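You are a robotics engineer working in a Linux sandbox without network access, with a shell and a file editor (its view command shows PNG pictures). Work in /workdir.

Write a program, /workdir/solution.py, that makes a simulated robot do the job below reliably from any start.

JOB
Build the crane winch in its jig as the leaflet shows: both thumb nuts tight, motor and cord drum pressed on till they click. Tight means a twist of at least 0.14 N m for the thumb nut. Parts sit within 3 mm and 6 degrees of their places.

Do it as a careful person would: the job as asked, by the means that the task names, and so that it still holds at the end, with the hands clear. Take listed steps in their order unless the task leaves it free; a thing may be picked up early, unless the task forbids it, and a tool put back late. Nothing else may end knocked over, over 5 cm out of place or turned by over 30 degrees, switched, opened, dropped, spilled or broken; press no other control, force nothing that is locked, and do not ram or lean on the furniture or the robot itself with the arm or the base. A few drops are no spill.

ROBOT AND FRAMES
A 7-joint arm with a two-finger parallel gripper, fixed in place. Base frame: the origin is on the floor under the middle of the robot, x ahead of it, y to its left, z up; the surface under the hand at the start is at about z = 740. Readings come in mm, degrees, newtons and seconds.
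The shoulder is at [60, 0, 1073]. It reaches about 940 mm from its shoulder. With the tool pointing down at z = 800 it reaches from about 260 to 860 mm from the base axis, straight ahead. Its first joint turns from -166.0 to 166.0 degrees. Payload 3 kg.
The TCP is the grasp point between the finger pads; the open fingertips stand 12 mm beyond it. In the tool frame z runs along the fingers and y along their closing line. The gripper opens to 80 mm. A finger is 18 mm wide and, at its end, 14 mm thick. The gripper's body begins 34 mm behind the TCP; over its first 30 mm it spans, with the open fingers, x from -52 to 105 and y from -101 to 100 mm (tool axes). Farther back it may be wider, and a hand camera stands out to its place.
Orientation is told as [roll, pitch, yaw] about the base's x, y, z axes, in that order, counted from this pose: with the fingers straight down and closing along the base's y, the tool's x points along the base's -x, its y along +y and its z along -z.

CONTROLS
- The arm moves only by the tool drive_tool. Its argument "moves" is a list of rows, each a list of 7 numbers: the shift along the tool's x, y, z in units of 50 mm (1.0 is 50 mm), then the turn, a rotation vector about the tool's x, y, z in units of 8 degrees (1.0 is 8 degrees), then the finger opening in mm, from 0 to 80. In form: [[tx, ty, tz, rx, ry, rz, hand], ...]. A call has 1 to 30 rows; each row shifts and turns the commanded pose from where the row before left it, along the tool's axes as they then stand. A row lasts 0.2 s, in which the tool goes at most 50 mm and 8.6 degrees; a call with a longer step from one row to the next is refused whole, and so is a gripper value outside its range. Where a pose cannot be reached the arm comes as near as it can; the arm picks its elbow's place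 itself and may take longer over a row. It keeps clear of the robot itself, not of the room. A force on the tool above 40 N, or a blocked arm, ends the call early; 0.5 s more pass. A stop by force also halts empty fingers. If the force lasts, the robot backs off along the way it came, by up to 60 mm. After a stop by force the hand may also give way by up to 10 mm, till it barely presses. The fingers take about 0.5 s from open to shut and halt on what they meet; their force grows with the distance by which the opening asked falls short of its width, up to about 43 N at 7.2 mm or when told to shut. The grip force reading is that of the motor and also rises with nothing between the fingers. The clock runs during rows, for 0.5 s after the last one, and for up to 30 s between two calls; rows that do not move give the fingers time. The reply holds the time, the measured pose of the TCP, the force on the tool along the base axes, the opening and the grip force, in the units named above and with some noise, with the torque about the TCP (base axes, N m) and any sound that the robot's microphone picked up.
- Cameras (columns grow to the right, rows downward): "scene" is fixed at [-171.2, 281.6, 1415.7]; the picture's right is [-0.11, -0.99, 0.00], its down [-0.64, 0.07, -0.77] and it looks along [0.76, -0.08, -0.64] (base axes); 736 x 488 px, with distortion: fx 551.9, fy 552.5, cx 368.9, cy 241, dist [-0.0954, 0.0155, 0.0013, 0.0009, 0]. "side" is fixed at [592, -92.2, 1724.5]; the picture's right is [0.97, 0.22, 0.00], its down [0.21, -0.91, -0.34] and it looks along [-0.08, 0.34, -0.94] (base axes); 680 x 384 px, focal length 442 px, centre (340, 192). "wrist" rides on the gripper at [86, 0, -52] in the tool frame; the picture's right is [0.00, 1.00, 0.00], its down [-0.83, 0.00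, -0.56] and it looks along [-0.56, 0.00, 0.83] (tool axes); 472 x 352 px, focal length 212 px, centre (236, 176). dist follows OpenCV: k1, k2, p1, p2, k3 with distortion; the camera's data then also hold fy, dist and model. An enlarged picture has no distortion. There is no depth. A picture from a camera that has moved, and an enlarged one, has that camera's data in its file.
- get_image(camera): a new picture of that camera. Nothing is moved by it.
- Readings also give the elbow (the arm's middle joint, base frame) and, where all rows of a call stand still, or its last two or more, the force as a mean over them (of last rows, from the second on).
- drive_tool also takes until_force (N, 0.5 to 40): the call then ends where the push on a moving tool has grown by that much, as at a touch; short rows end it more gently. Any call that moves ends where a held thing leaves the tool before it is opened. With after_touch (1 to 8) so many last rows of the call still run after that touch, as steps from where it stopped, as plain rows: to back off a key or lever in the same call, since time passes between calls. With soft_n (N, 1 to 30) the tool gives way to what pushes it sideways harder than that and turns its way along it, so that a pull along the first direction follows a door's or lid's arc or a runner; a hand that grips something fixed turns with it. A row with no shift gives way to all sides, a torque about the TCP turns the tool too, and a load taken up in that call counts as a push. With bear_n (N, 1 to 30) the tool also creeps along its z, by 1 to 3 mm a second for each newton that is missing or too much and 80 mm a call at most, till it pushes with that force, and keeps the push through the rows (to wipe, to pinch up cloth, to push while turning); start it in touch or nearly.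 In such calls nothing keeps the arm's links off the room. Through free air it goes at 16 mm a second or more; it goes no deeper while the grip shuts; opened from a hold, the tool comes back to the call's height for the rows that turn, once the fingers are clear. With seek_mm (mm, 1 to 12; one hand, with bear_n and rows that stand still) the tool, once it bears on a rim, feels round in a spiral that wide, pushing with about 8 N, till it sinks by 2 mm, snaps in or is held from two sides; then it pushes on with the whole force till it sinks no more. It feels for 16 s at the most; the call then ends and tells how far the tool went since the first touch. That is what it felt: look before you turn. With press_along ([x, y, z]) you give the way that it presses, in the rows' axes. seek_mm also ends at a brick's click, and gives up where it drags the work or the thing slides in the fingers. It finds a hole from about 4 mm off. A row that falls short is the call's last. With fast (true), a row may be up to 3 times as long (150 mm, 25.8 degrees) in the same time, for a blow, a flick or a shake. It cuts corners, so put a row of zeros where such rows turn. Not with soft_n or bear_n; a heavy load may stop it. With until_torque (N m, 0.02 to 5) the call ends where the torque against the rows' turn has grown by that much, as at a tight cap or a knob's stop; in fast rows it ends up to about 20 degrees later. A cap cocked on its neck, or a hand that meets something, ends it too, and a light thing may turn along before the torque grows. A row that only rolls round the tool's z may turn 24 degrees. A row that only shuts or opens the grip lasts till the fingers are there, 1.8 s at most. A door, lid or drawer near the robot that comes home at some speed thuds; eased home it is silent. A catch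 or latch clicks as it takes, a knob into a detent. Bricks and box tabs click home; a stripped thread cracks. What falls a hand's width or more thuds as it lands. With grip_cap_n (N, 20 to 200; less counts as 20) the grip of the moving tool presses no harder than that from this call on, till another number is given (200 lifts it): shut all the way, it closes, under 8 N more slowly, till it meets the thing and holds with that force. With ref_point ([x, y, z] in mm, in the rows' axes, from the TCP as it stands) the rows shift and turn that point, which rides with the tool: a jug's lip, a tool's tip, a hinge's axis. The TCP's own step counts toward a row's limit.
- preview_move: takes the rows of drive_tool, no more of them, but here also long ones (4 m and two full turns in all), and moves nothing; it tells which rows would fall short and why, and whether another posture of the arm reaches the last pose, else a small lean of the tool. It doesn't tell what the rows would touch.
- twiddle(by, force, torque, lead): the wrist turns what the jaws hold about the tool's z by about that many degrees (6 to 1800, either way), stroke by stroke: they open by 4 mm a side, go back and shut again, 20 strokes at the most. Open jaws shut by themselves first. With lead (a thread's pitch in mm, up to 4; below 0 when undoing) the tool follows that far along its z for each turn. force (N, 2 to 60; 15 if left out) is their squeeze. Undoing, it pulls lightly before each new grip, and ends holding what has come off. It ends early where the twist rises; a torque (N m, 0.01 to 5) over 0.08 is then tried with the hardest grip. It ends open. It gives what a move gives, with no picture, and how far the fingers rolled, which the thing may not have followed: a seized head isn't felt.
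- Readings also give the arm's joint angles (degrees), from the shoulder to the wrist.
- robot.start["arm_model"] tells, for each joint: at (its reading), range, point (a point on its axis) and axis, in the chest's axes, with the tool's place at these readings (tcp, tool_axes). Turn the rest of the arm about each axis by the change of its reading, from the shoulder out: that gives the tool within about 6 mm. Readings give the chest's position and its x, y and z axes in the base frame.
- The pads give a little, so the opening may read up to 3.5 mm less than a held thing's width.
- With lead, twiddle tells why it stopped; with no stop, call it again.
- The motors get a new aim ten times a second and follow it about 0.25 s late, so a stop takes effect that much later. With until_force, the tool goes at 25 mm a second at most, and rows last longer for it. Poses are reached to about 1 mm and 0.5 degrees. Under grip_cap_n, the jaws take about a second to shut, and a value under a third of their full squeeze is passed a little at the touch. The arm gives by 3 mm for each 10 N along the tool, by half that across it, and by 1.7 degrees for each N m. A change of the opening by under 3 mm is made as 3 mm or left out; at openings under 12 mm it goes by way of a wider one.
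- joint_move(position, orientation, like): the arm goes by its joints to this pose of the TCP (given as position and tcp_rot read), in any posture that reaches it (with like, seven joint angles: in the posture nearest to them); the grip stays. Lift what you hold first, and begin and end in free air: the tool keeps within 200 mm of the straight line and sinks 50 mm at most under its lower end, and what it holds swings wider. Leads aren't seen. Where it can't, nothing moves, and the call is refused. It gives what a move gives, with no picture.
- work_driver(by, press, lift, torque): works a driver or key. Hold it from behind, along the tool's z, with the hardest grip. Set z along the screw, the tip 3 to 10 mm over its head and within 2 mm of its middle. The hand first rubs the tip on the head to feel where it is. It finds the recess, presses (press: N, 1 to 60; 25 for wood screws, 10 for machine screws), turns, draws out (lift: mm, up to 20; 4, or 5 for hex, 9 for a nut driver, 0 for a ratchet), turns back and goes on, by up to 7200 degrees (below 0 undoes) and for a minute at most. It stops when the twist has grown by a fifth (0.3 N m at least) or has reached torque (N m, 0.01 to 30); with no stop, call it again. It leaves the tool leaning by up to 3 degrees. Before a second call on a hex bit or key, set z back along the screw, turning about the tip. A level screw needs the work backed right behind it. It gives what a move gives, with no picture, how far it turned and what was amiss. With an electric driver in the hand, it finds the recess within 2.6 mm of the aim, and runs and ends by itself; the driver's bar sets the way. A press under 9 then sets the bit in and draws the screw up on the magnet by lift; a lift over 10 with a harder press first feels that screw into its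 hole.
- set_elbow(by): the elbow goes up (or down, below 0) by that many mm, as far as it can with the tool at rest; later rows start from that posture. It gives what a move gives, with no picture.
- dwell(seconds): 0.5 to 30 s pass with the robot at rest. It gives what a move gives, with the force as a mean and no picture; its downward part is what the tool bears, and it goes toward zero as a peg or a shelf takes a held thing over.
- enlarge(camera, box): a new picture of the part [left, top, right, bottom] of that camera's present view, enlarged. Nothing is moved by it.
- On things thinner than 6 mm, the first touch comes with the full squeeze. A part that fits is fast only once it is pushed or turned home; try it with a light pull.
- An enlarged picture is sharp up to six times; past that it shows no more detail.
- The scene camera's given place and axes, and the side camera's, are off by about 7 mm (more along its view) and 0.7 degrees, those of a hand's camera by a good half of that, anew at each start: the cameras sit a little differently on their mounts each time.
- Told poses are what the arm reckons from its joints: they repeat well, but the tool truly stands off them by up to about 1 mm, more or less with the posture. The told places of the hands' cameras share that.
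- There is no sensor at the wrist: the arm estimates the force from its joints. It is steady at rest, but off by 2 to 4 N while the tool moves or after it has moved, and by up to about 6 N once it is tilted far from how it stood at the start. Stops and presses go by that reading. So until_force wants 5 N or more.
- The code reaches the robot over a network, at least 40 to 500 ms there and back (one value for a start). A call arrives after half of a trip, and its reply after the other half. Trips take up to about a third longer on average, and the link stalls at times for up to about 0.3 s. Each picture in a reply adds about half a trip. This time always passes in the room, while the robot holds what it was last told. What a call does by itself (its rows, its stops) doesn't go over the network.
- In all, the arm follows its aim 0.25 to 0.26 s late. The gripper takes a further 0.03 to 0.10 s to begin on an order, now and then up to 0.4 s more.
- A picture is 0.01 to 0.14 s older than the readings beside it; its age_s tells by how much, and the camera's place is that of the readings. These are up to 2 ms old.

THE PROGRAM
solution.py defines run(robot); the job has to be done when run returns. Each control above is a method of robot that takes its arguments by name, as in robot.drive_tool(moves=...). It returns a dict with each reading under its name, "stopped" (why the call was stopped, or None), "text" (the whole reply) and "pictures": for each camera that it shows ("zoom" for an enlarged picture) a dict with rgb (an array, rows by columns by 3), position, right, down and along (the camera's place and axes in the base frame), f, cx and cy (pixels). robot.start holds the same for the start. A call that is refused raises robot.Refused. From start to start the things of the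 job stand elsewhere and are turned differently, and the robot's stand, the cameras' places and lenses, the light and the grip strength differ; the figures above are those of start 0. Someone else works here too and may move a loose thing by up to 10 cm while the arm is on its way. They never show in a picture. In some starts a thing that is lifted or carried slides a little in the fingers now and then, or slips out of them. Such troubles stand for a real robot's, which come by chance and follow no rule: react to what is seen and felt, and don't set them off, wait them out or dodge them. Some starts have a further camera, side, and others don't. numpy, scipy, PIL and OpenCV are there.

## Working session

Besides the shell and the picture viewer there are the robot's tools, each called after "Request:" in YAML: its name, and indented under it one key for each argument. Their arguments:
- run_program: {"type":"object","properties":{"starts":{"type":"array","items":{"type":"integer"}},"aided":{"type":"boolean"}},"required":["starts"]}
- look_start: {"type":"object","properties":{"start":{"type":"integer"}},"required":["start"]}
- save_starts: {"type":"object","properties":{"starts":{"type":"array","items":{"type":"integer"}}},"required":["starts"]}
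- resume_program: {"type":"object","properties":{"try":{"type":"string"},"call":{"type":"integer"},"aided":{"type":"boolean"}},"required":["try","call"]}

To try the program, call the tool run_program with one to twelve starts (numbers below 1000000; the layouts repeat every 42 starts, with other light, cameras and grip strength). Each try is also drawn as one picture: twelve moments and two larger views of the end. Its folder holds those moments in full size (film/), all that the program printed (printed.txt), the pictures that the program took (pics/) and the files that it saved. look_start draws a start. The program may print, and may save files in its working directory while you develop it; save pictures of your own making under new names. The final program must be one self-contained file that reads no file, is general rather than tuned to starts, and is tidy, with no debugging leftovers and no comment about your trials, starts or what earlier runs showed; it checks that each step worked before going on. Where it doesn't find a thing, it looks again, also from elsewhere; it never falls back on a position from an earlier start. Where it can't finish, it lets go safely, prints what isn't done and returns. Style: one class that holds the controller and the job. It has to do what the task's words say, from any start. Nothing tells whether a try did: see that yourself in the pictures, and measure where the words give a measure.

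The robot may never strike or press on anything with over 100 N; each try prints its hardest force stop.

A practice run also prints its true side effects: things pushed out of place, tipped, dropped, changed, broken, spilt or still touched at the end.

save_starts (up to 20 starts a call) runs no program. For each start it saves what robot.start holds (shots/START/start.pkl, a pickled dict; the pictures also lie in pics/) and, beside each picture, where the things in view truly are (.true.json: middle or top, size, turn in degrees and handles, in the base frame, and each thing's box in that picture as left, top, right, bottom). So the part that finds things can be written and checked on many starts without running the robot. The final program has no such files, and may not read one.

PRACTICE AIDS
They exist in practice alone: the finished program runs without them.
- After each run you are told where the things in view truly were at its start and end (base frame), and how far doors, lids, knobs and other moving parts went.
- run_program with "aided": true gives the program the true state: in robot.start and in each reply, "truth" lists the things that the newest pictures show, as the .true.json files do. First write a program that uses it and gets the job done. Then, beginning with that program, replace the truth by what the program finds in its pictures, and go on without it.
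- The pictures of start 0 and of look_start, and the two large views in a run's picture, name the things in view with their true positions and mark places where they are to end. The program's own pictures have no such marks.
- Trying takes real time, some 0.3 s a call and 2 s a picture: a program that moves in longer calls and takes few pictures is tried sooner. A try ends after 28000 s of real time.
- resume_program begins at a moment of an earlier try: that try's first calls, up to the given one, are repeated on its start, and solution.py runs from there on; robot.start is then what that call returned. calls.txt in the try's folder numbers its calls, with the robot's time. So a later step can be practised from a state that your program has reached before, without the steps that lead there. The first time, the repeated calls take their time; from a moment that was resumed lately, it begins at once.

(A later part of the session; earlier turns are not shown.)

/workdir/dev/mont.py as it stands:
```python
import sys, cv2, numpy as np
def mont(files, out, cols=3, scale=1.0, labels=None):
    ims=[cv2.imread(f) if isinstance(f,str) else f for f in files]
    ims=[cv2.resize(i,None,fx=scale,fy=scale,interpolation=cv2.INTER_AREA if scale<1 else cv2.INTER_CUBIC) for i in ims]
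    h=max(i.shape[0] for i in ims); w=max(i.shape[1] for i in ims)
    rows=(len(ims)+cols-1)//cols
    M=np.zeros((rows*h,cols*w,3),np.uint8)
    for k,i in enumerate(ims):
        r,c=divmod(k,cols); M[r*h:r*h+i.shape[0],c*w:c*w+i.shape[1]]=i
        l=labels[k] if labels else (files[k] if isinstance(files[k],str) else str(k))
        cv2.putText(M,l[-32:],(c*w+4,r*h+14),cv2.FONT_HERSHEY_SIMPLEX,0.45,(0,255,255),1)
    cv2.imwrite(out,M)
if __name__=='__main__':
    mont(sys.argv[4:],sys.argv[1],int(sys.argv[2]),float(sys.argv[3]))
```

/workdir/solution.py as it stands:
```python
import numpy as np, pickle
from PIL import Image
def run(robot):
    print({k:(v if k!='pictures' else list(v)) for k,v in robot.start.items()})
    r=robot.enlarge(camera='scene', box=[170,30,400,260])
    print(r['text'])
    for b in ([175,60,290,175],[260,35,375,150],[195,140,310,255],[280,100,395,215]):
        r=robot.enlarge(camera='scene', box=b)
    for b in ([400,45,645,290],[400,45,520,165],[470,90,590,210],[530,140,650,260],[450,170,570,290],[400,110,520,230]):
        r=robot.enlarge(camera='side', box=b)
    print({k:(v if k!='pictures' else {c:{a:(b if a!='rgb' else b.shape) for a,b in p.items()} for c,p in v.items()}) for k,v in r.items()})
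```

View /workdir/dev/m1.png

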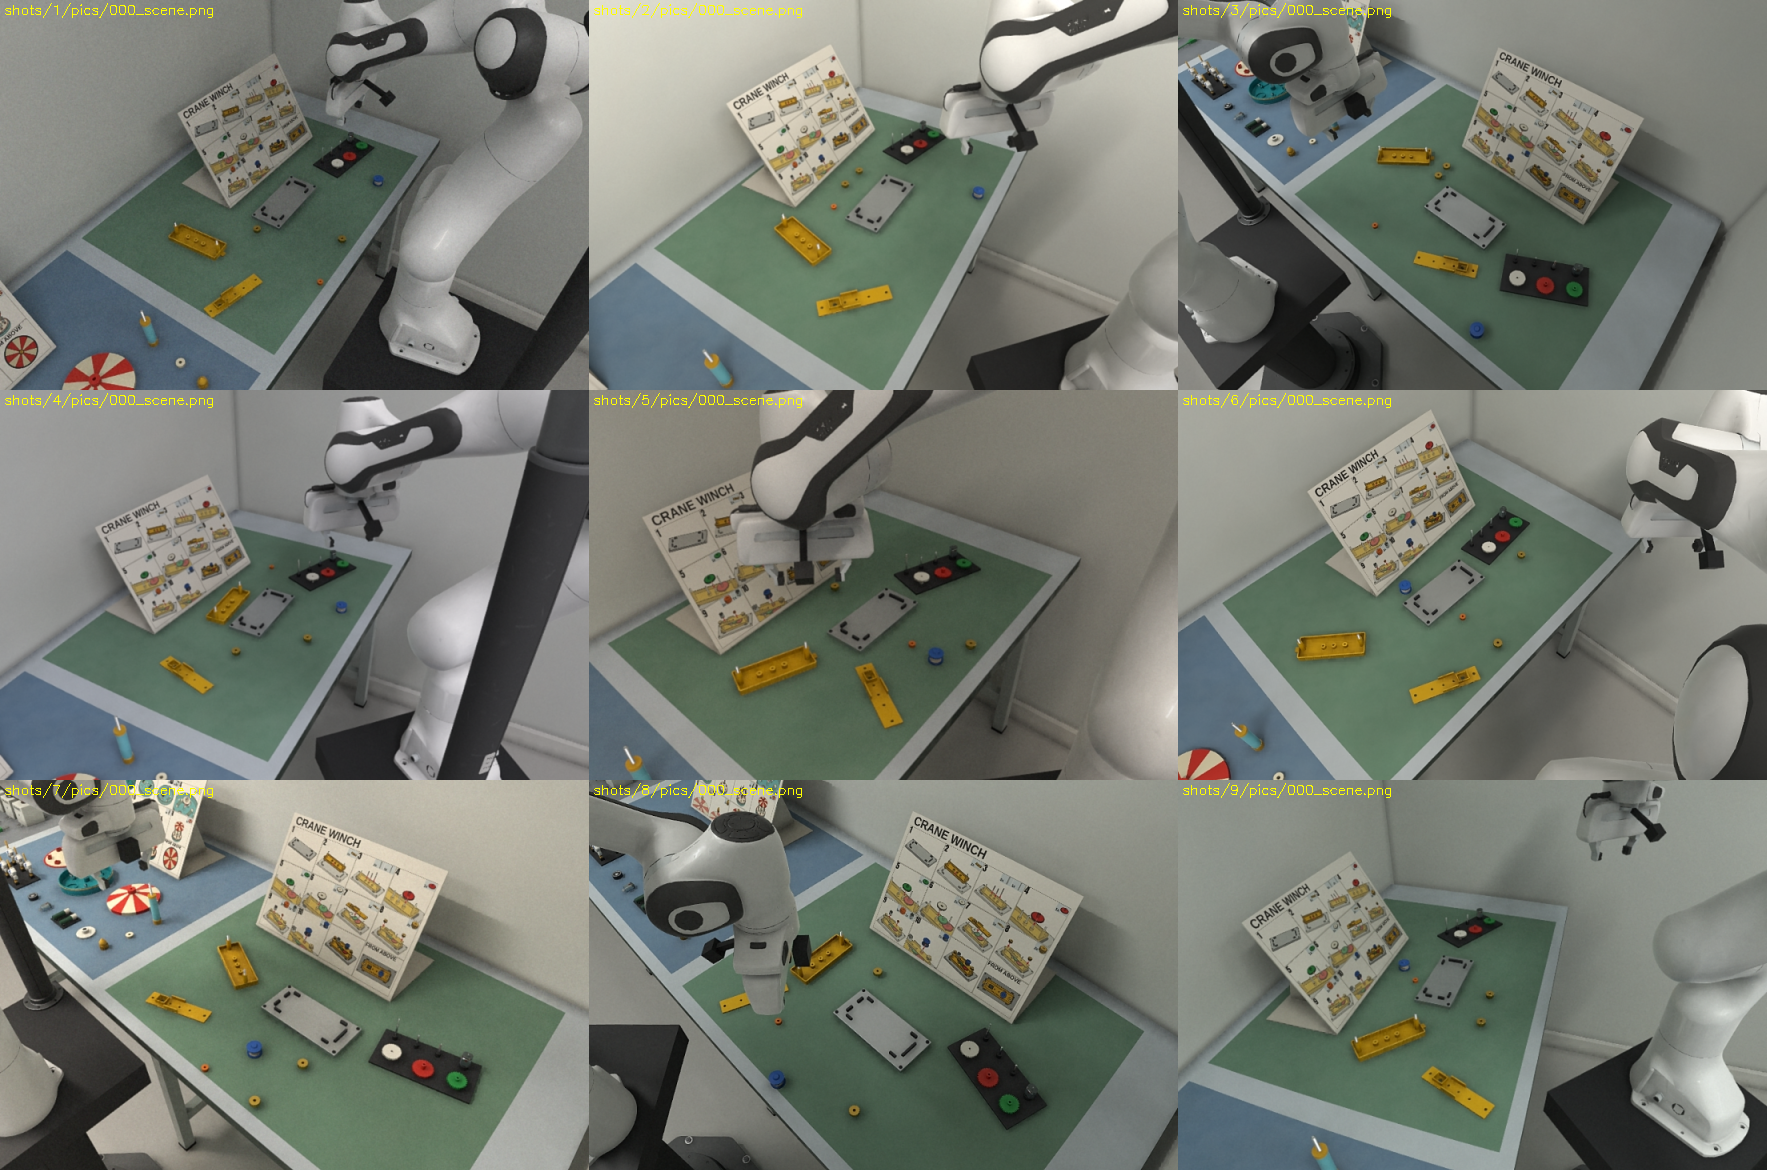

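View /workdir/dev/m2.png

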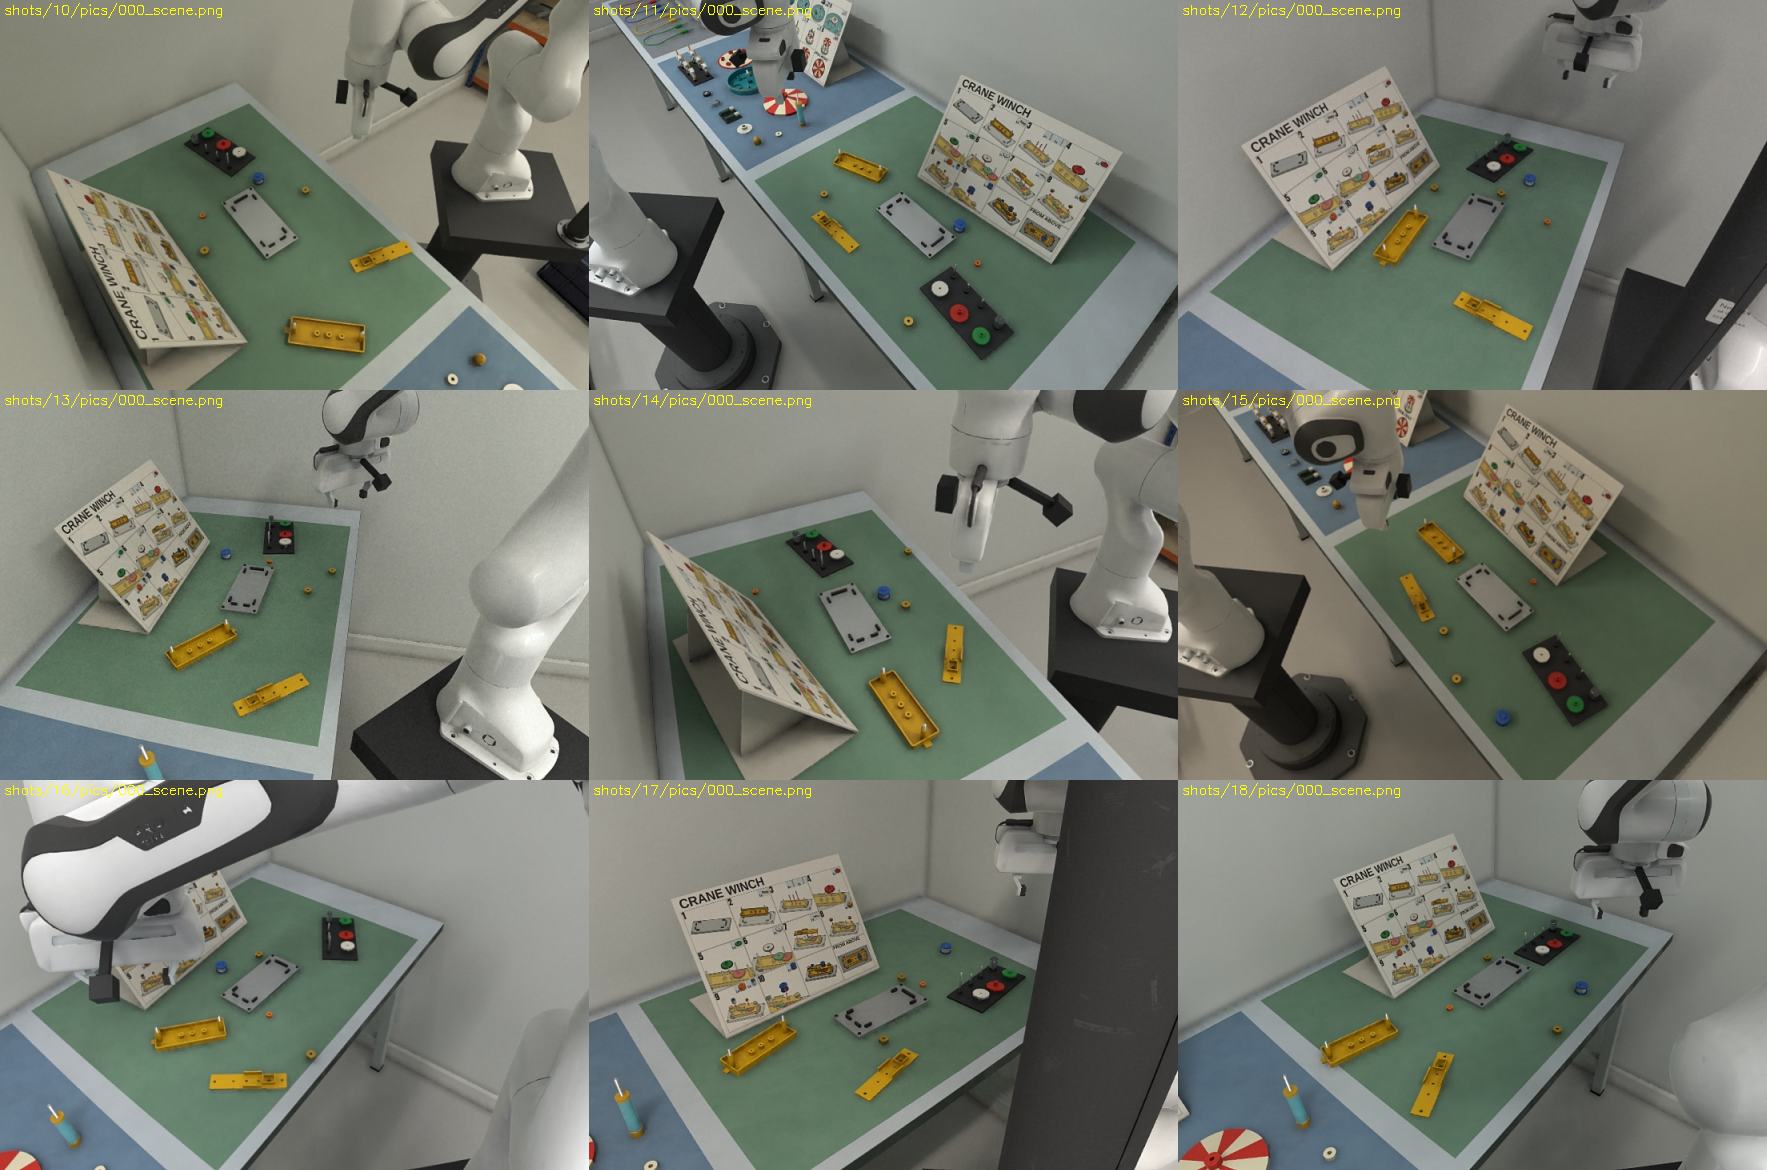

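```bash
cd /workdir; cat > dev/tr.py <<'EOF'
import json,glob,pickle,numpy as np
for s in range(20):
    st=pickle.load(open(f'shots/{s}/start.pkl','rb'))
    T={}
    for f in glob.glob(f'shots/{s}/pics/*.true.json'):
        for t in json.load(open(f))['things']:
            T[(t['name'],tuple(t['centre']))]=t
    print(s, st['position'], st['tcp_rot'], st['joint angles'], st['chest position'], list(st['pictures']), st['arm_model']['point'][0])
    print('   ', '; '.join(f"{t['name']} {[int(x) for x in t['centre']]} {t['yaw']:.0f}" for k,t in sorted(T.items())))
    print('   ', {c:(p['rgb'].shape, round(p['f']), np.round(p['position']).tolist()) for c,p in st['pictures'].items()})
print(st['arm_model']); print({k:v for k,v in st['pictures']['scene'].items() if k!='rgb'})
EOF
python3 dev/tr.py
```

```text
0 [440.1, 96.6, 1015.8] [0.0, 0.1, 0.0] [12.7, -23.1, 1.5, 151.4, 0.8, 51.8, 13.6] [0.0, 0.0, 1072.9] ['scene', 'wrist', 'side'] [60.0, 0.0, 0.0]
    bridge plate [484, 154, 746] -24; cord drum [504, 5, 752] 17; green gear [844, 46, 756] 134; long shaft [783, 181, 775] 134; red gear [799, 93, 756] 134; spacer [459, 289, 744] -106; thumb nut [394, 102, 747] -180; thumb nut [523, 337, 747] -116; white gear [754, 140, 756] 134; winch case [340, 385, 763] 116; winch motor [880, 76, 766] -46
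    {'scene': ((488, 736, 3), 552, [-171.0, 282.0, 1416.0]), 'wrist': ((352, 472, 3), 212, [354.0, 97.0, 1067.0]), 'side': ((384, 680, 3), 442, [592.0, -92.0, 1724.0])}
1 [389.8, -288.3, 1032.7] [0.0, 0.0, 0.1] [7.9, -23.7, -47.2, 141.5, -20.6, 56.9, -25.2] [-0.0, -0.3, 1072.9] ['scene', 'wrist', 'side'] [60.0, 0.0, 0.0]
    bridge plate [445, 153, 746] -105; cord drum [330, -399, 752] -61; gear stand [475, -459, 749] -98; green gear [446, -520, 756] 82; leaflet [719, -289, 873] -93; long shaft [516, -389, 775] 82; red gear [456, -456, 756] 82; spacer [290, 12, 744] 18; thumb nut [310, -136, 747] -34; thumb nut [519, -46, 747] -49; white gear [465, -392, 756] 82; winch case [623, 72, 763] 4; winch motor [492, -530, 766] -98
    {'scene': ((488, 736, 3), 603, [-49.0, 646.0, 1682.0]), 'wrist': ((352, 472, 3), 212, [304.0, -289.0, 1084.0]), 'side': ((384, 680, 3), 504, [756.0, -144.0, 1735.0])}
2 [415.8, 110.4, 1018.8] [0.0, 0.1, 0.0] [16.3, -27.3, 1.0, 154.3, 0.6, 53.0, 16.8] [-0.2, 0.1, 1073.1] ['scene', 'wrist', 'side'] [60.0, 0.0, 0.0]
    bridge plate [332, 398, 746] -89; cord drum [562, 18, 752] 18; green gear [850, 39, 756] 122; long shaft [818, 184, 775] 122; red gear [815, 94, 756] 122; spacer [613, 397, 744] -62; thumb nut [687, 353, 747] -75; thumb nut [735, 305, 747] 123; white gear [781, 149, 756] 122; winch case [522, 489, 763] -148; winch motor [891, 61, 766] -58
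    {'scene': ((488, 736, 3), 464, [-90.0, 449.0, 1407.0]), 'wrist': ((352, 472, 3), 212, [329.0, 110.0, 1070.0]), 'side': ((384, 680, 3), 498, [515.0, 18.0, 1746.0])}
3 [82.5, 391.9, 1040.5] [0.0, 0.0, 0.0] [73.4, -25.8, 13.0, 149.1, 6.7, 56.3, 81.4] [0.1, -0.1, 1073.1] ['scene', 'wrist', 'side'] [60.0, 0.0, 0.0]
    bridge plate [333, 384, 746] -155; centre column [-250, 517, 801] 0; cord drum [491, 306, 752] 165; green gear [604, 514, 756] -152; long shaft [457, 493, 775] -152; red gear [547, 483, 756] -152; spacer [123, 350, 744] 141; thumb nut [133, 613, 747] 167; thumb nut [139, 572, 747] -114; white gear [489, 453, 756] -152; winch case [15, 569, 763] -143; winch motor [585, 557, 766] 28
    {'scene': ((488, 736, 3), 489, [651.0, 92.0, 1575.0]), 'wrist': ((352, 472, 3), 212, [-4.0, 392.0, 1092.0]), 'side': ((384, 680, 3), 484, [440.0, 713.0, 1694.0])}
4 [389.0, 66.1, 1052.7] [0.0, 0.1, 0.0] [19.8, -38.1, -8.1, 156.6, -5.7, 61.4, 16.1] [0.1, -0.1, 1073.0] ['scene', 'wrist', 'side'] [60.0, 0.0, 0.0]
    bridge plate [424, 437, 746] -148; cord drum [547, -3, 752] 100; green gear [747, -94, 756] 113; long shaft [739, 54, 775] 113; red gear [722, -35, 756] 113; spacer [817, 115, 744] -101; thumb nut [452, 130, 747] -60; thumb nut [458, 310, 747] 60; white gear [697, 25, 756] 113; winch case [658, 283, 763] 139; winch motor [792, -79, 766] -67
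    {'scene': ((488, 736, 3), 603, [-424.0, 470.0, 1518.0]), 'wrist': ((352, 472, 3), 212, [303.0, 66.0, 1104.0]), 'side': ((384, 680, 3), 398, [539.0, -82.0, 1728.0])}
5 [395.8, 355.2, 980.7] [0.0, -0.1, 0.2] [46.6, -3.0, 0.0, 136.7, -0.1, 46.3, 46.5] [-0.1, -0.2, 1073.1] ['scene', 'wrist', 'side'] [60.0, 0.0, 0.0]
    bridge plate [354, 254, 746] -165; centre column [189, 613, 801] -45; collar [125, 556, 744] 135; cord drum [428, 132, 752] -159; green gear [736, -4, 756] 115; leaflet [707, 484, 873] -42; long shaft [721, 144, 775] 115; red gear [708, 55, 756] 115; short shaft [741, 103, 763] 115; short shaft [760, 62, 763] 115; spacer [473, 171, 744] 44; thumb nut [453, 55, 747] -98; thumb nut [684, 319, 747] -137; white gear [680, 113, 756] 115; winch case [434, 438, 763] 113; winch motor [780, 13, 766] -65
    {'scene': ((488, 736, 3), 586, [-215.0, 305.0, 1386.0]), 'wrist': ((352, 472, 3), 212, [310.0, 355.0, 1032.0]), 'side': ((384, 680, 3), 370, [456.0, -62.0, 1740.0])}
6 [457.6, -161.4, 1085.3] [0.0, 0.0, 0.0] [-9.0, -21.7, -12.1, 138.8, -5.0, 62.6, -18.0] [-0.1, 0.1, 1072.9] ['scene', 'wrist', 'side'] [60.0, 0.0, 0.0]
    bridge plate [384, 237, 746] 110; cord drum [646, 337, 752] 37; green gear [864, 37, 756] 140; long shaft [788, 165, 775] 140; red gear [814, 79, 756] 140; spacer [556, 195, 744] 146; thumb nut [477, 117, 747] 95; thumb nut [746, 34, 747] 11; white gear [764, 120, 756] 140; winch case [484, 501, 763] -86; winch motor [897, 72, 766] -40
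    {'scene': ((488, 736, 3), 536, [-27.0, 194.0, 1599.0]), 'wrist': ((352, 472, 3), 212, [372.0, -162.0, 1137.0]), 'side': ((384, 680, 3), 528, [552.0, 50.0, 2135.0])}
7 [-38.7, 376.1, 1015.1] [0.1, -0.1, 0.0] [72.7, -27.6, 31.9, 151.5, 17.6, 53.7, 90.9] [-0.1, -0.1, 1072.9] ['scene', 'wrist', 'side'] [60.0, 0.0, 0.0]
    bridge plate [91, 356, 746] 17; centre column [-200, 517, 801] 0; collar [-205, 432, 744] 180; cord drum [303, 378, 752] -99; green gear [641, 569, 756] -168; long shaft [493, 589, 775] -168; red gear [577, 556, 756] -168; short shaft [537, 598, 763] -168; short shaft [581, 608, 763] -168; spacer [261, 286, 744] 25; thumb nut [387, 294, 747] -129; thumb nut [397, 415, 747] -114; top knob [-215, 362, 755] 0; white gear [514, 542, 756] -168; winch case [85, 537, 763] -27; winch motor [634, 616, 766] 12
    {'scene': ((488, 736, 3), 603, [764.0, -30.0, 1499.0]), 'wrist': ((352, 472, 3), 212, [-125.0, 377.0, 1066.0]), 'side': ((384, 680, 3), 514, [232.0, 169.0, 1741.0])}
8 [442.5, 138.1, 998.1] [0.0, -0.1, 0.0] [19.7, -18.7, 0.1, 150.4, 0.0, 48.2, 19.8] [0.0, 0.1, 1072.8] ['scene', 'wrist', 'side'] [60.0, 0.0, 0.0]
    bridge plate [316, 291, 746] -156; cord drum [396, 83, 752] -40; green gear [837, 25, 756] 118; long shaft [815, 172, 775] 118; red gear [806, 82, 756] 118; short shaft [836, 132, 763] 118; short shaft [857, 93, 763] 118; spacer [380, 221, 744] 80; thumb nut [549, 18, 747] -71; thumb nut [592, 351, 747] -10; white gear [775, 139, 756] 118; winch case [464, 400, 763] -132; winch motor [880, 44, 766] -62
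    {'scene': ((488, 736, 3), 589, [602.0, -339.0, 1589.0]), 'wrist': ((352, 472, 3), 212, [356.0, 138.0, 1049.0]), 'side': ((384, 680, 3), 447, [395.0, 397.0, 1714.0])}
9 [403.2, -96.1, 1081.5] [0.0, 0.0, 0.0] [-14.7, -35.1, -0.8, 150.5, -0.5, 64.5, -15.2] [0.1, -0.2, 1073.0] ['scene', 'wrist', 'side'] [60.0, 0.0, 0.0]
    bridge plate [245, 366, 746] -155; cord drum [671, 313, 752] 166; green gear [766, -12, 756] 107; long shaft [773, 137, 775] 107; red gear [747, 51, 756] 107; spacer [601, 309, 744] 159; thumb nut [380, 238, 747] 137; thumb nut [454, 171, 747] 157; white gear [728, 113, 756] 107; winch case [434, 432, 763] 93; winch motor [812, -1, 766] -73
    {'scene': ((488, 736, 3), 472, [-152.0, 542.0, 1336.0]), 'wrist': ((352, 472, 3), 212, [317.0, -96.0, 1132.0]), 'side': ((384, 680, 3), 501, [434.0, -39.0, 1746.0])}
10 [426.3, 115.7, 995.0] [0.0, 0.0, 0.0] [15.9, -22.6, 1.6, 154.4, 0.8, 48.2, 16.9] [-0.1, -0.0, 1073.1] ['scene', 'wrist', 'side'] [60.0, 0.0, 0.0]
    bridge plate [333, 296, 746] -151; cord drum [659, 105, 752] -24; green gear [838, -43, 756] 148; long shaft [747, 74, 775] 148; red gear [783, -8, 756] 148; spacer [776, 241, 744] -52; thumb nut [530, 129, 747] -124; thumb nut [742, 342, 747] 32; white gear [728, 26, 756] 148; winch case [450, 498, 763] 180; winch motor [866, -5, 766] -32
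    {'scene': ((488, 736, 3), 487, [481.0, 779.0, 1537.0]), 'wrist': ((352, 472, 3), 212, [340.0, 116.0, 1046.0]), 'side': ((384, 680, 3), 528, [-567.0, 373.0, 1252.0])}
11 [396.2, 291.2, 1057.5] [-0.1, 0.1, 0.0] [40.9, -16.7, 0.0, 138.9, 0.0, 57.9, 41.0] [0.0, -0.3, 1072.9] ['scene', 'wrist', 'side'] [60.0, 0.0, 0.0]
    bridge plate [505, 131, 746] -42; centre column [330, 542, 801] -45; collar [267, 486, 744] 135; cord drum [817, 165, 752] -120; green gear [849, -120, 756] 130; long shaft [796, 19, 775] 130; red gear [807, -70, 756] 130; spacer [856, 61, 744] 109; thumb nut [458, 243, 747] 57; thumb nut [699, -96, 747] 61; top knob [210, 443, 755] -45; white gear [765, -21, 756] 130; winch case [538, 358, 763] -25; winch motor [887, -92, 766] -50
    {'scene': ((488, 736, 3), 496, [678.0, -448.0, 1542.0]), 'wrist': ((352, 472, 3), 212, [310.0, 291.0, 1108.0]), 'side': ((384, 680, 3), 528, [284.0, -226.0, 2002.0])}
12 [380.1, 410.7, 1039.2] [0.0, 0.0, -0.1] [51.7, -2.6, 0.4, 126.5, 0.0, 56.1, 52.2] [0.1, 0.0, 1073.1] ['scene', 'wrist', 'side'] [60.0, 0.0, 0.0]
    bridge plate [-65, 425, 746] -94; cord drum [343, 499, 752] 155; gear stand [410, 608, 749] -12; green gear [470, 575, 756] 168; long shaft [343, 653, 775] 168; red gear [406, 589, 756] 168; short shaft [387, 644, 763] 168; short shaft [431, 634, 763] 168; spacer [217, 409, 744] 134; thumb nut [205, 708, 747] 122; thumb nut [261, 545, 747] 23; white gear [343, 602, 756] 168; winch case [23, 687, 763] 4; winch motor [483, 620, 766] -12
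    {'scene': ((488, 736, 3), 482, [-445.0, 289.0, 1371.0]), 'wrist': ((352, 472, 3), 212, [294.0, 411.0, 1090.0]), 'side': ((384, 680, 3), 528, [-36.0, 239.0, 2035.0])}
13 [502.5, -33.8, 1003.4] [0.1, 0.0, -0.1] [-0.4, -12.7, -3.9, 143.5, -1.1, 49.1, -3.5] [0.1, -0.1, 1072.9] ['scene', 'wrist', 'side'] [60.0, 0.0, 0.0]
    bridge plate [314, 295, 746] -94; cord drum [812, 149, 752] 151; gear stand [823, -46, 749] -33; green gear [866, -98, 756] 147; long shaft [776, 20, 775] 147; red gear [812, -63, 756] 147; spacer [715, 56, 744] 140; thumb nut [534, 50, 747] -86; thumb nut [569, -60, 747] 79; white gear [757, -27, 756] 147; winch case [508, 353, 763] 96; winch motor [894, -60, 766] -33
    {'scene': ((488, 736, 3), 476, [-78.0, 515.0, 1347.0]), 'wrist': ((352, 472, 3), 212, [416.0, -34.0, 1054.0]), 'side': ((384, 680, 3), 357, [584.0, -133.0, 1765.0])}
14 [356.7, 328.7, 1079.4] [0.0, 0.0, 0.0] [47.9, -18.4, 0.0, 137.2, 0.0, 61.2, 47.9] [-0.0, -0.1, 1072.9] ['scene', 'wrist', 'side'] [60.0, 0.0, 0.0]
    bridge plate [365, 233, 746] -82; cord drum [555, 115, 752] -168; green gear [821, -49, 756] 146; leaflet [714, 428, 873] -33; long shaft [733, 70, 775] 146; red gear [767, -13, 756] 146; spacer [852, 201, 744] 72; thumb nut [495, 137, 747] -2; thumb nut [546, -65, 747] -111; top knob [104, 479, 755] -45; white gear [713, 23, 756] 146; winch case [424, 395, 763] -41; winch motor [850, -11, 766] -34
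    {'scene': ((488, 736, 3), 507, [324.0, 790.0, 1390.0]), 'wrist': ((352, 472, 3), 212, [270.0, 329.0, 1130.0]), 'side': ((384, 680, 3), 528, [330.0, -95.0, 2063.0])}
15 [435.3, 213.7, 1012.7] [0.0, 0.0, 0.1] [29.5, -15.5, 0.1, 144.9, 0.0, 50.6, 29.6] [-0.1, -0.0, 1073.0] ['scene', 'wrist', 'side'] [60.0, 0.0, 0.0]
    bridge plate [476, 179, 746] 124; cord drum [713, -111, 752] -7; green gear [865, -68, 756] 125; leaflet [761, 472, 873] -48; long shaft [826, 76, 775] 125; red gear [827, -15, 756] 125; spacer [769, 259, 744] 91; thumb nut [559, 84, 747] 6; thumb nut [606, -34, 747] -110; white gear [790, 39, 756] 125; winch case [511, 361, 763] 135; winch motor [905, -44, 766] -55
    {'scene': ((488, 736, 3), 530, [671.0, -419.0, 1631.0]), 'wrist': ((352, 472, 3), 212, [349.0, 214.0, 1064.0]), 'side': ((384, 680, 3), 501, [332.0, 178.0, 1757.0])}
16 [321.0, 459.0, 1086.5] [0.0, 0.0, 0.0] [58.5, -4.0, 1.8, 120.9, 0.1, 63.0, 60.2] [0.0, 0.0, 1072.9] ['scene', 'wrist', 'side'] [60.0, 0.0, 0.0]
    bridge plate [383, 327, 746] 83; centre column [295, 648, 801] -45; collar [231, 592, 744] 135; cord drum [736, 372, 752] 61; crown gear [111, 613, 748] -45; green gear [888, 7, 756] 169; long shaft [761, 83, 775] 169; red gear [824, 20, 756] 169; spacer [555, 267, 744] 128; thumb nut [424, 194, 747] -93; thumb nut [776, 272, 747] 93; top knob [175, 549, 755] -45; white gear [761, 32, 756] 169; winch case [521, 450, 763] -84; winch motor [900, 52, 766] -11
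    {'scene': ((488, 736, 3), 524, [-112.0, 304.0, 1445.0]), 'wrist': ((352, 472, 3), 212, [235.0, 459.0, 1138.0]), 'side': ((384, 680, 3), 364, [422.0, 68.0, 1768.0])}
17 [540.5, 3.9, 1043.8] [0.0, -0.1, 0.1] [0.2, -9.6, 0.3, 133.9, 0.1, 55.7, 0.3] [0.0, -0.1, 1073.0] ['scene', 'wrist', 'side'] [60.0, 0.0, 0.0]
    bridge plate [366, 282, 746] 147; cord drum [849, 160, 752] 163; gear stand [678, 66, 749] -37; green gear [718, 10, 756] 143; long shaft [637, 135, 775] 143; red gear [666, 50, 756] 143; short shaft [673, 108, 763] 143; short shaft [708, 81, 763] 143; spacer [673, 220, 744] 176; thumb nut [454, 297, 747] -4; thumb nut [694, 271, 747] 32; white gear [614, 90, 756] 143; winch case [411, 543, 763] -33; winch motor [749, 46, 766] -37
    {'scene': ((488, 736, 3), 603, [-290.0, 237.0, 1357.0]), 'wrist': ((352, 472, 3), 212, [454.0, 3.0, 1094.0]), 'side': ((384, 680, 3), 496, [336.0, 291.0, 1788.0])}
18 [512.4, -13.5, 1001.4] [0.0, 0.0, 0.0] [0.2, -10.9, -1.9, 142.0, -0.5, 48.9, -1.3] [0.1, -0.0, 1072.9] ['scene', 'wrist', 'side'] [60.0, 0.0, 0.0]
    bridge plate [366, 353, 746] 160; cord drum [612, -1, 752] 91; gear stand [831, 26, 749] -46; green gear [862, -35, 756] 134; long shaft [800, 100, 775] 134; red gear [817, 12, 756] 134; spacer [577, 314, 744] 5; thumb nut [475, 94, 747] -71; thumb nut [770, 205, 747] -89; white gear [772, 58, 756] 134; winch case [482, 508, 763] -57; winch motor [898, -4, 766] -46
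    {'scene': ((488, 736, 3), 522, [-152.0, 321.0, 1338.0]), 'wrist': ((352, 472, 3), 212, [426.0, -14.0, 1052.0]), 'side': ((384, 680, 3), 528, [532.0, -206.0, 2056.0])}
19 [384.1, 319.3, 1003.8] [0.0, 0.0, 0.0] [44.3, -10.8, 0.3, 141.5, 0.1, 49.2, 44.6] [0.1, 0.1, 1072.9] ['scene', 'wrist', 'side'] [60.0, 0.0, 0.0]
    bridge plate [66, 383, 746] -80; cord drum [396, 616, 752] -90; gear stand [568, 460, 749] -24; green gear [619, 415, 756] 156; long shaft [511, 517, 775] 156; red gear [560, 441, 756] 156; spacer [497, 306, 744] -31; thumb nut [267, 324, 747] 62; thumb nut [268, 398, 747] 13; white gear [500, 468, 756] 156; winch case [101, 567, 763] 160; winch motor [641, 457, 766] -24
    {'scene': ((488, 736, 3), 472, [-218.0, 465.0, 1501.0]), 'wrist': ((352, 472, 3), 212, [297.0, 320.0, 1055.0]), 'side': ((384, 680, 3), 444, [360.0, 300.0, 1715.0])}
{'at': [44.33, -10.77, 0.3, 141.5, 0.05, 49.25, 44.59], 'range': [[-164.0, 164.0], [-99.0, 99.0], [-164.0, 164.0], [6.0, 174.0], [-164.0, 164.0], [-33.0, 179.0], [-209.0, 119.0]], 'point': [[60.0, 0.0, 0.0], [60.0, 0.0, 0.0], [17.8, -41.3, 310.4], [75.4, 15.7, 325.9], [321.0, 257.8, 137.8], [321.0, 257.8, 137.8], [383.7, 319.6, 30.9]], 'axis': [[0.0, 0.0, 1.0], [-0.6988, 0.7153, 0.0], [-0.1337, -0.1306, 0.9824], [-0.7025, 0.7117, -0.001], [0.5398, 0.5319, -0.6524], [-0.702, 0.7121, -0.0003], [0.0005, 0.0002, -1.0]], 'slides': [False, False, False, False, False, False, False], 'tcp': [383.8, 319.6, -69.1], 'tool_axes': [[-1.0, 0.0001, -0.0005], [0.0001, 1.0, 0.0002], [0.0005, 0.0002, -1.0]]}
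{'position': array([-218.2,  464.8, 1501.2]), 'right': array([-0.0877, -0.9961,  0.    ]), 'down': array([-0.7731,  0.0681, -0.6307]), 'along': array([ 0.6282, -0.0553, -0.776 ]), 'f': 471.6, 'cx': 368.9, 'cy': 241.0, 'fy': 472.1, 'dist': array([-0.0954,  0.0155,  0.0013,  0.0009,  0.    ]), 'model': 'radial', 'age_s': 0.038}
```

```bash
cd /workdir; grep -h -o '{"name": "\(leaflet\|gear stand\|short shaft\)[^}]*}' shots/15/pics/*.true.json shots/12/pics/*.true.json; cat shots/*/pics/*.true.json | grep -o '"name": "[^"]*"' | sort | uniq -c
cat > dev/base0.py <<'EOF'
import numpy as np, pickle, os, time
from scipy.spatial.transform import Rotation as Rot
R0=np.diag([-1.,1,-1])
def rpy(r): return Rot.from_euler('xyz',r,degrees=True).as_matrix()@R0
def down(yaw,pitch=0): return rpy([0,pitch,yaw])
CAM=np.array([86.,0,-52]); 
class B:
    def __init__(s,robot):
        s.r=robot; s.last=robot.start; s.grip=80; s.n=0
    def pose(s): return np.array(s.last['position'],float), rpy(s.last['tcp_rot'])
    def rows(s,p,R,step=40,ang=8):
        p0,Ra=s.pose(); rv=Rot.from_matrix(Ra.T@R).as_rotvec()
        n=int(max(1,np.ceil(np.linalg.norm(p-p0)/step),np.ceil(np.degrees(np.linalg.norm(rv))/ang)))
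        out=[]
        for i in range(n):
            Ri=Ra@Rot.from_rotvec(rv*i/n).as_matrix()
            out.append([*(Ri.T@(p-p0)/n/50),*(np.degrees(rv)/n/8),s.grip])
        return [[float(x) for x in r] for r in out]
    def go(s,p,R,step=40,**kw):
        p=np.array(p,float)
        rows=s.rows(p,R,step)
        for i in range(0,len(rows),30):
            s.last=s.r.drive_tool(moves=rows[i:i+30],**kw)
        q,Rq=s.pose()
        print('go',np.round(p,1),'err',np.round(q-p,2),'rot',np.round(np.degrees(Rot.from_matrix(Rq@R.T).as_rotvec()),2),s.last['stopped'],s.last['force'],s.last['joint angles'],list(s.last.get('pictures',{})))
        return s.last
    def wrist(s):
        r=s.r.get_image(camera='wrist'); return r['pictures']['wrist']
    def zoom(s,cam,pt,k):
        d=np.array(pt)-cam['position']; z=d@cam['along']
        u=cam['cx']+cam['f']*(d@cam['right'])/z; v=cam['cy']+cam['f']*(d@cam['down'])/z
        w,h=472/k,352/k
        l=min(max(u-w/2,0),472-w); t=min(max(v-h/2,0),352-h)
        return s.r.enlarge(camera='wrist',box=[float(l),float(t),float(l+w),float(t+h)])['pictures']['zoom']
EOF
cat dev/base0.py > solution.py; cat >> solution.py <<'EOF'
def run(robot):
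    b=B(robot)
    c=np.array([761,472,873.]); yaw=42
    f=np.array([np.cos(np.radians(yaw)),np.sin(np.radians(yaw)),0]); l=np.array([-f[1],f[0],0])
    R=down(yaw,-22)
    look=R@np.array([-0.56,0,0.83])
    cam=c-look*330
    b.go(cam-R@CAM,R)
    print(b.last['text'])
    w=b.wrist()
    up=np.cos(np.radians(30))*np.array([0,0,1])+np.sin(np.radians(30))*f
    for v in (75,-15,-105):
        for u in (150,50,-50,-150):
            b.zoom(w,c+l*u+up*v,4.5)
EOF
```

```text
{"name": "leaflet", "centre": [761.0, 472.0, 873.0], "size": [420.0, 193.0, 265.0], "yaw": -48.0, "tilt": 0, "foot_top_z": [740.0, 1005.0], "box": [357, 17, 559, 245]}
{"name": "leaflet", "centre": [761.0, 472.0, 873.0], "size": [420.0, 193.0, 265.0], "yaw": -48.0, "tilt": 0, "foot_top_z": [740.0, 1005.0], "box": [39, 25, 304, 268]}
{"name": "leaflet", "centre": [761.0, 472.0, 873.0], "size": [420.0, 193.0, 265.0], "yaw": -48.0, "tilt": 0, "foot_top_z": [740.0, 1005.0], "box": [254, 166, 472, 352]}
{"name": "short shaft", "centre": [387.0, 644.0, 763.0], "size": [4.0, 4.0, 35.0], "yaw": 168.0, "tilt": 0, "foot_top_z": [746.0, 781.0]}
{"name": "short shaft", "centre": [431.0, 634.0, 763.0], "size": [4.0, 4.0, 35.0], "yaw": 168.0, "tilt": 0, "foot_top_z": [746.0, 781.0]}
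{"name": "gear stand", "centre": [410.0, 608.0, 749.0], "size": [200.0, 96.0, 18.0], "yaw": -12.0, "tilt": 0, "foot_top_z": [740.0, 758.0], "box": [360, 175, 445, 229]}
{"name": "short shaft", "centre": [387.0, 644.0, 763.0], "size": [4.0, 4.0, 35.0], "yaw": 168.0, "tilt": 0, "foot_top_z": [746.0, 781.0]}
{"name": "short shaft", "centre": [431.0, 634.0, 763.0], "size": [4.0, 4.0, 35.0], "yaw": 168.0, "tilt": 0, "foot_top_z": [746.0, 781.0]}
{"name": "gear stand", "centre": [410.0, 608.0, 749.0], "size": [200.0, 96.0, 18.0], "yaw": -12.0, "tilt": 0, "foot_top_z": [740.0, 758.0], "box": [390, 114, 469, 165]}
{"name": "short shaft", "centre": [387.0, 644.0, 763.0], "size": [4.0, 4.0, 35.0], "yaw": 168.0, "tilt": 0, "foot_top_z": [746.0, 781.0], "box": [387, 103, 400, 110]}
{"name": "short shaft", "centre": [431.0, 634.0, 763.0], "size": [4.0, 4.0, 35.0], "yaw": 168.0, "tilt": 0, "foot_top_z": [746.0, 781.0], "box": [371, 130, 381, 138]}
{"name": "gear stand", "centre": [410.0, 608.0, 749.0], "size": [200.0, 96.0, 18.0], "yaw": -12.0, "tilt": 0, "foot_top_z": [740.0, 758.0], "box": [305, 37, 426, 172]}
     60 "name": "bridge plate"
     15 "name": "centre column"
     12 "name": "collar"
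     60 "name": "cord drum"
      3 "name": "crown gear"
     18 "name": "gear stand"
     60 "name": "green gear"
     12 "name": "leaflet"
     60 "name": "long shaft"
     60 "name": "red gear"
     30 "name": "short shaft"
     60 "name": "spacer"
    120 "name": "thumb nut"
     12 "name": "top knob"
     60 "name": "white gear"
     60 "name": "winch case"
     60 "name": "winch motor"
```

Request:
run_program:
  starts: [15]
  aided: true

```text
start 15: the program ran to its end; ended at 9 s after 14 calls; force stops 0; side effects: none; picture: runs/003_start15/film.png
truly, at the start (base frame, mm): winch case middle [511.0, 361.0, 763.0], turned 135.0 degrees; long shaft middle [826.0, 76.0, 775.0], turned 125.0 degrees; red gear middle [827.0, -15.0, 756.0], turned 125.0 degrees; green gear middle [865.0, -68.0, 756.0], turned 125.0 degrees; white gear middle [790.0, 39.0, 756.0], turned 125.0 degrees; bridge plate middle [476.0, 179.0, 746.0], turned 124.0 degrees; spacer middle [769.0, 259.0, 744.0], turned 91.0 degrees; thumb nut middle [559.0, 84.0, 747.0], turned 6.0 degrees; thumb nut middle [606.0, -34.0, 747.0], turned -110.0 degrees; winch motor middle [905.0, -44.0, 766.0], turned -55.0 degrees; cord drum middle [713.0, -111.0, 752.0], turned -7.0 degrees; leaflet middle [761.0, 472.0, 873.0], turned -48.0 degrees
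truly, at the end (base frame, mm): winch case middle [511.0, 361.0, 763.0], turned 135.0 degrees; long shaft middle [826.0, 76.0, 775.0], turned 125.0 degrees; red gear middle [827.0, -15.0, 756.0], turned 125.0 degrees; green gear middle [865.0, -68.0, 756.0], turned 125.0 degrees; white gear middle [790.0, 39.0, 756.0], turned 125.0 degrees; bridge plate middle [476.0, 179.0, 746.0], turned 124.0 degrees; spacer middle [769.0, 259.0, 744.0], turned 91.0 degrees; thumb nut middle [559.0, 84.0, 747.0], turned 6.0 degrees; thumb nut middle [606.0, -34.0, 747.0], turned -110.0 degrees; winch motor middle [905.0, -44.0, 766.0], turned -55.0 degrees; cord drum middle [713.0, -111.0, 752.0], turned -7.0 degrees; leaflet middle [761.0, 472.0, 873.0], turned -48.0 degrees
go [ 631.1  355.1 1041.7] err [ 0.35  0.12 -0.13] rot [-0.13  0.15 -0.2 ] None [-0.6, -0.9, -0.4] [29.1, 13.9, 2.5, 111.9, 6.0, 32.9, -14.8] []
t: 2.1
position: [631.5, 355.2, 1041.6]
tcp_rot: [0.0, -21.8, 41.8]
force: [-0.6, -0.9, -0.4]
torque: [-0.06, -0.11, -0.04]
width: 80.0
gripper_force: 0.1
joint angles: [29.1, 13.9, 2.5, 111.9, 6.0, 32.9, -14.8]
elbow: [195.0, 79.0, 1360.0]
joints allow a turn about the tool's z of: [140.0, -230.0]
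chest position: [-0.1, -0.0, 1073.0]
chest axes: [[1.0, 0.0, 0.0], [0.0, 1.0, 0.0], [0.0, 0.0, 1.0]]
```

```bash
cd /workdir; ls runs/003_start15/pics | grep png; python3 dev/mont.py dev/m1.png 4 1.0 runs/003_start15/pics/*zoom.png
```

```text
000_scene.png
000_side.png
000_wrist.png
002_wrist.png
003_zoom.png
004_zoom.png
005_zoom.png
006_zoom.png
007_zoom.png
009_zoom.png
010_zoom.png
011_zoom.png
012_zoom.png
013_zoom.png
014_zoom.png
015_zoom.png
```

View /workdir/dev/m1.png

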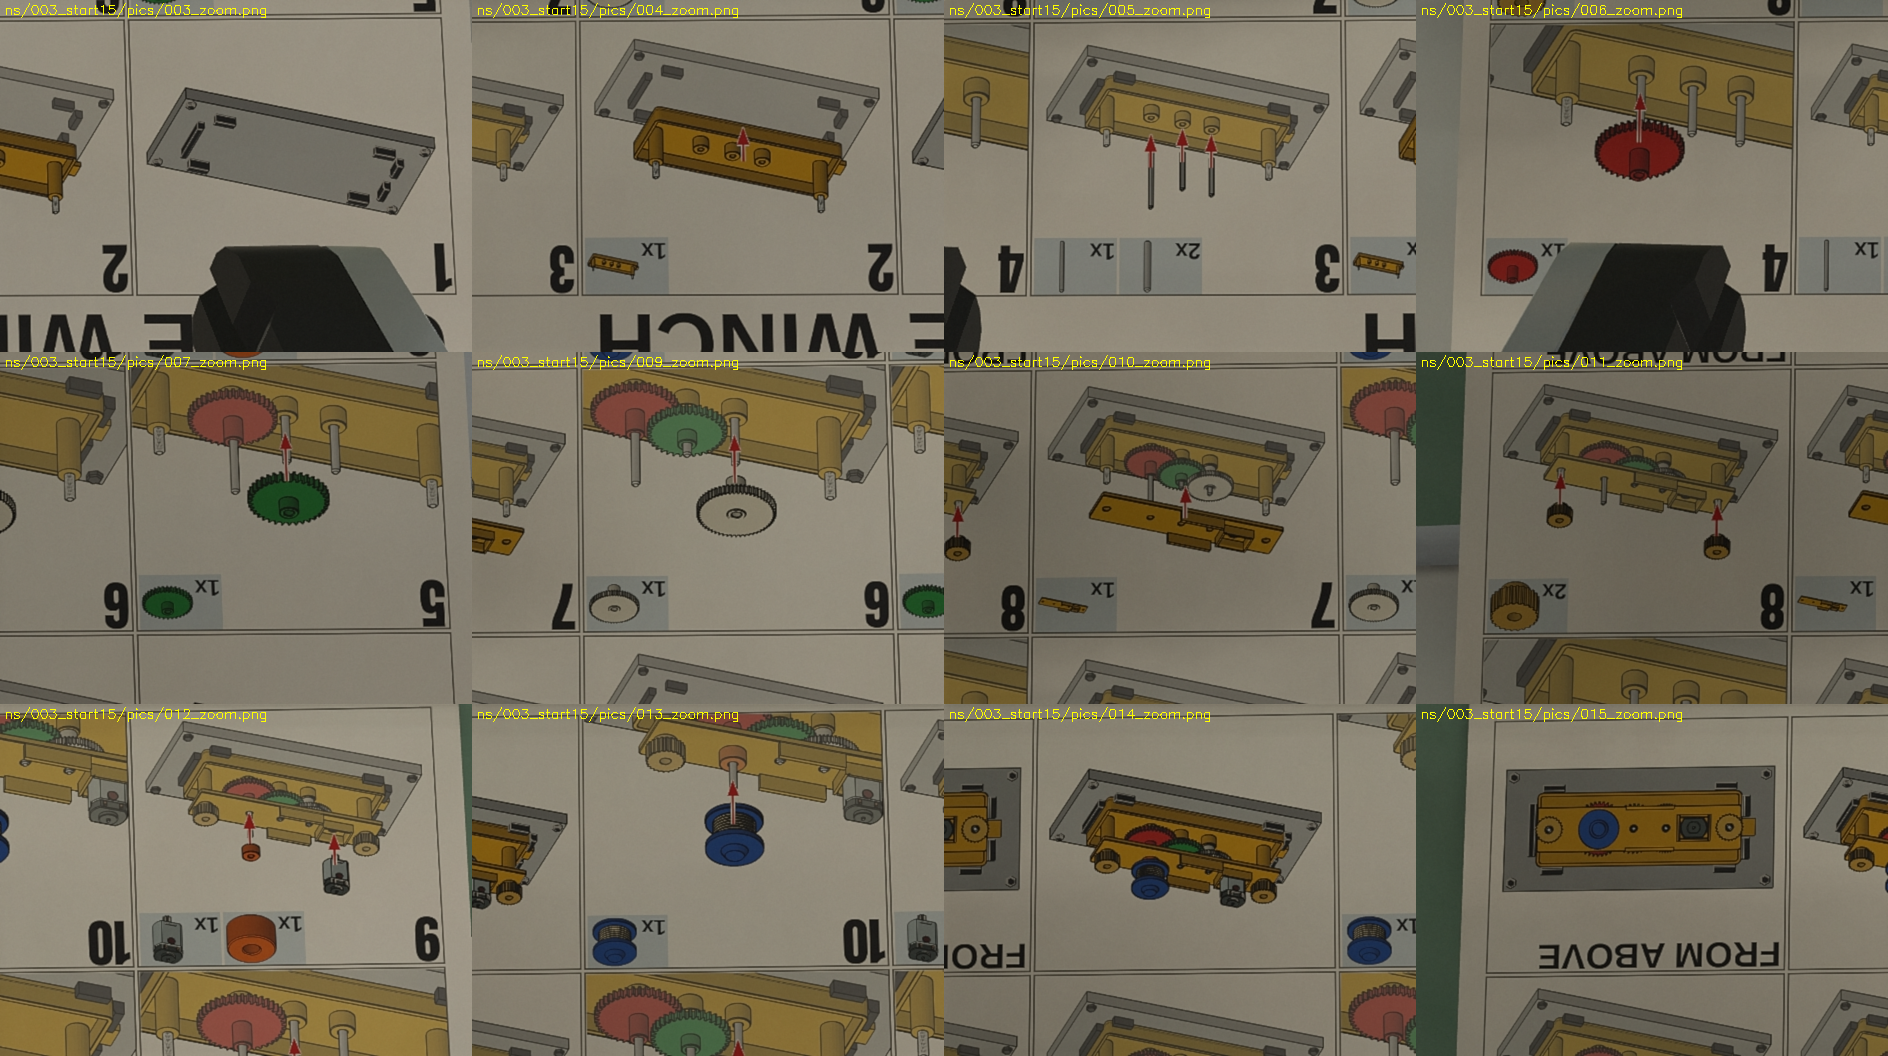

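```bash
cd /workdir; python3 - <<'EOF'
import cv2,sys,numpy as np
sys.path.insert(0,'dev')
from mont import mont
ims=[]
for n in (5,9,10,12,14,15):
    i=cv2.imread(f'runs/003_start15/pics/{n:03d}_zoom.png')[::-1,::-1]
    ims.append(np.clip(i[70:350,50:420].astype(float)*1.6,0,255).astype(np.uint8))
mont(ims,'dev/m1.png',3,1.8)
EOF
```

```text
(no output)
```

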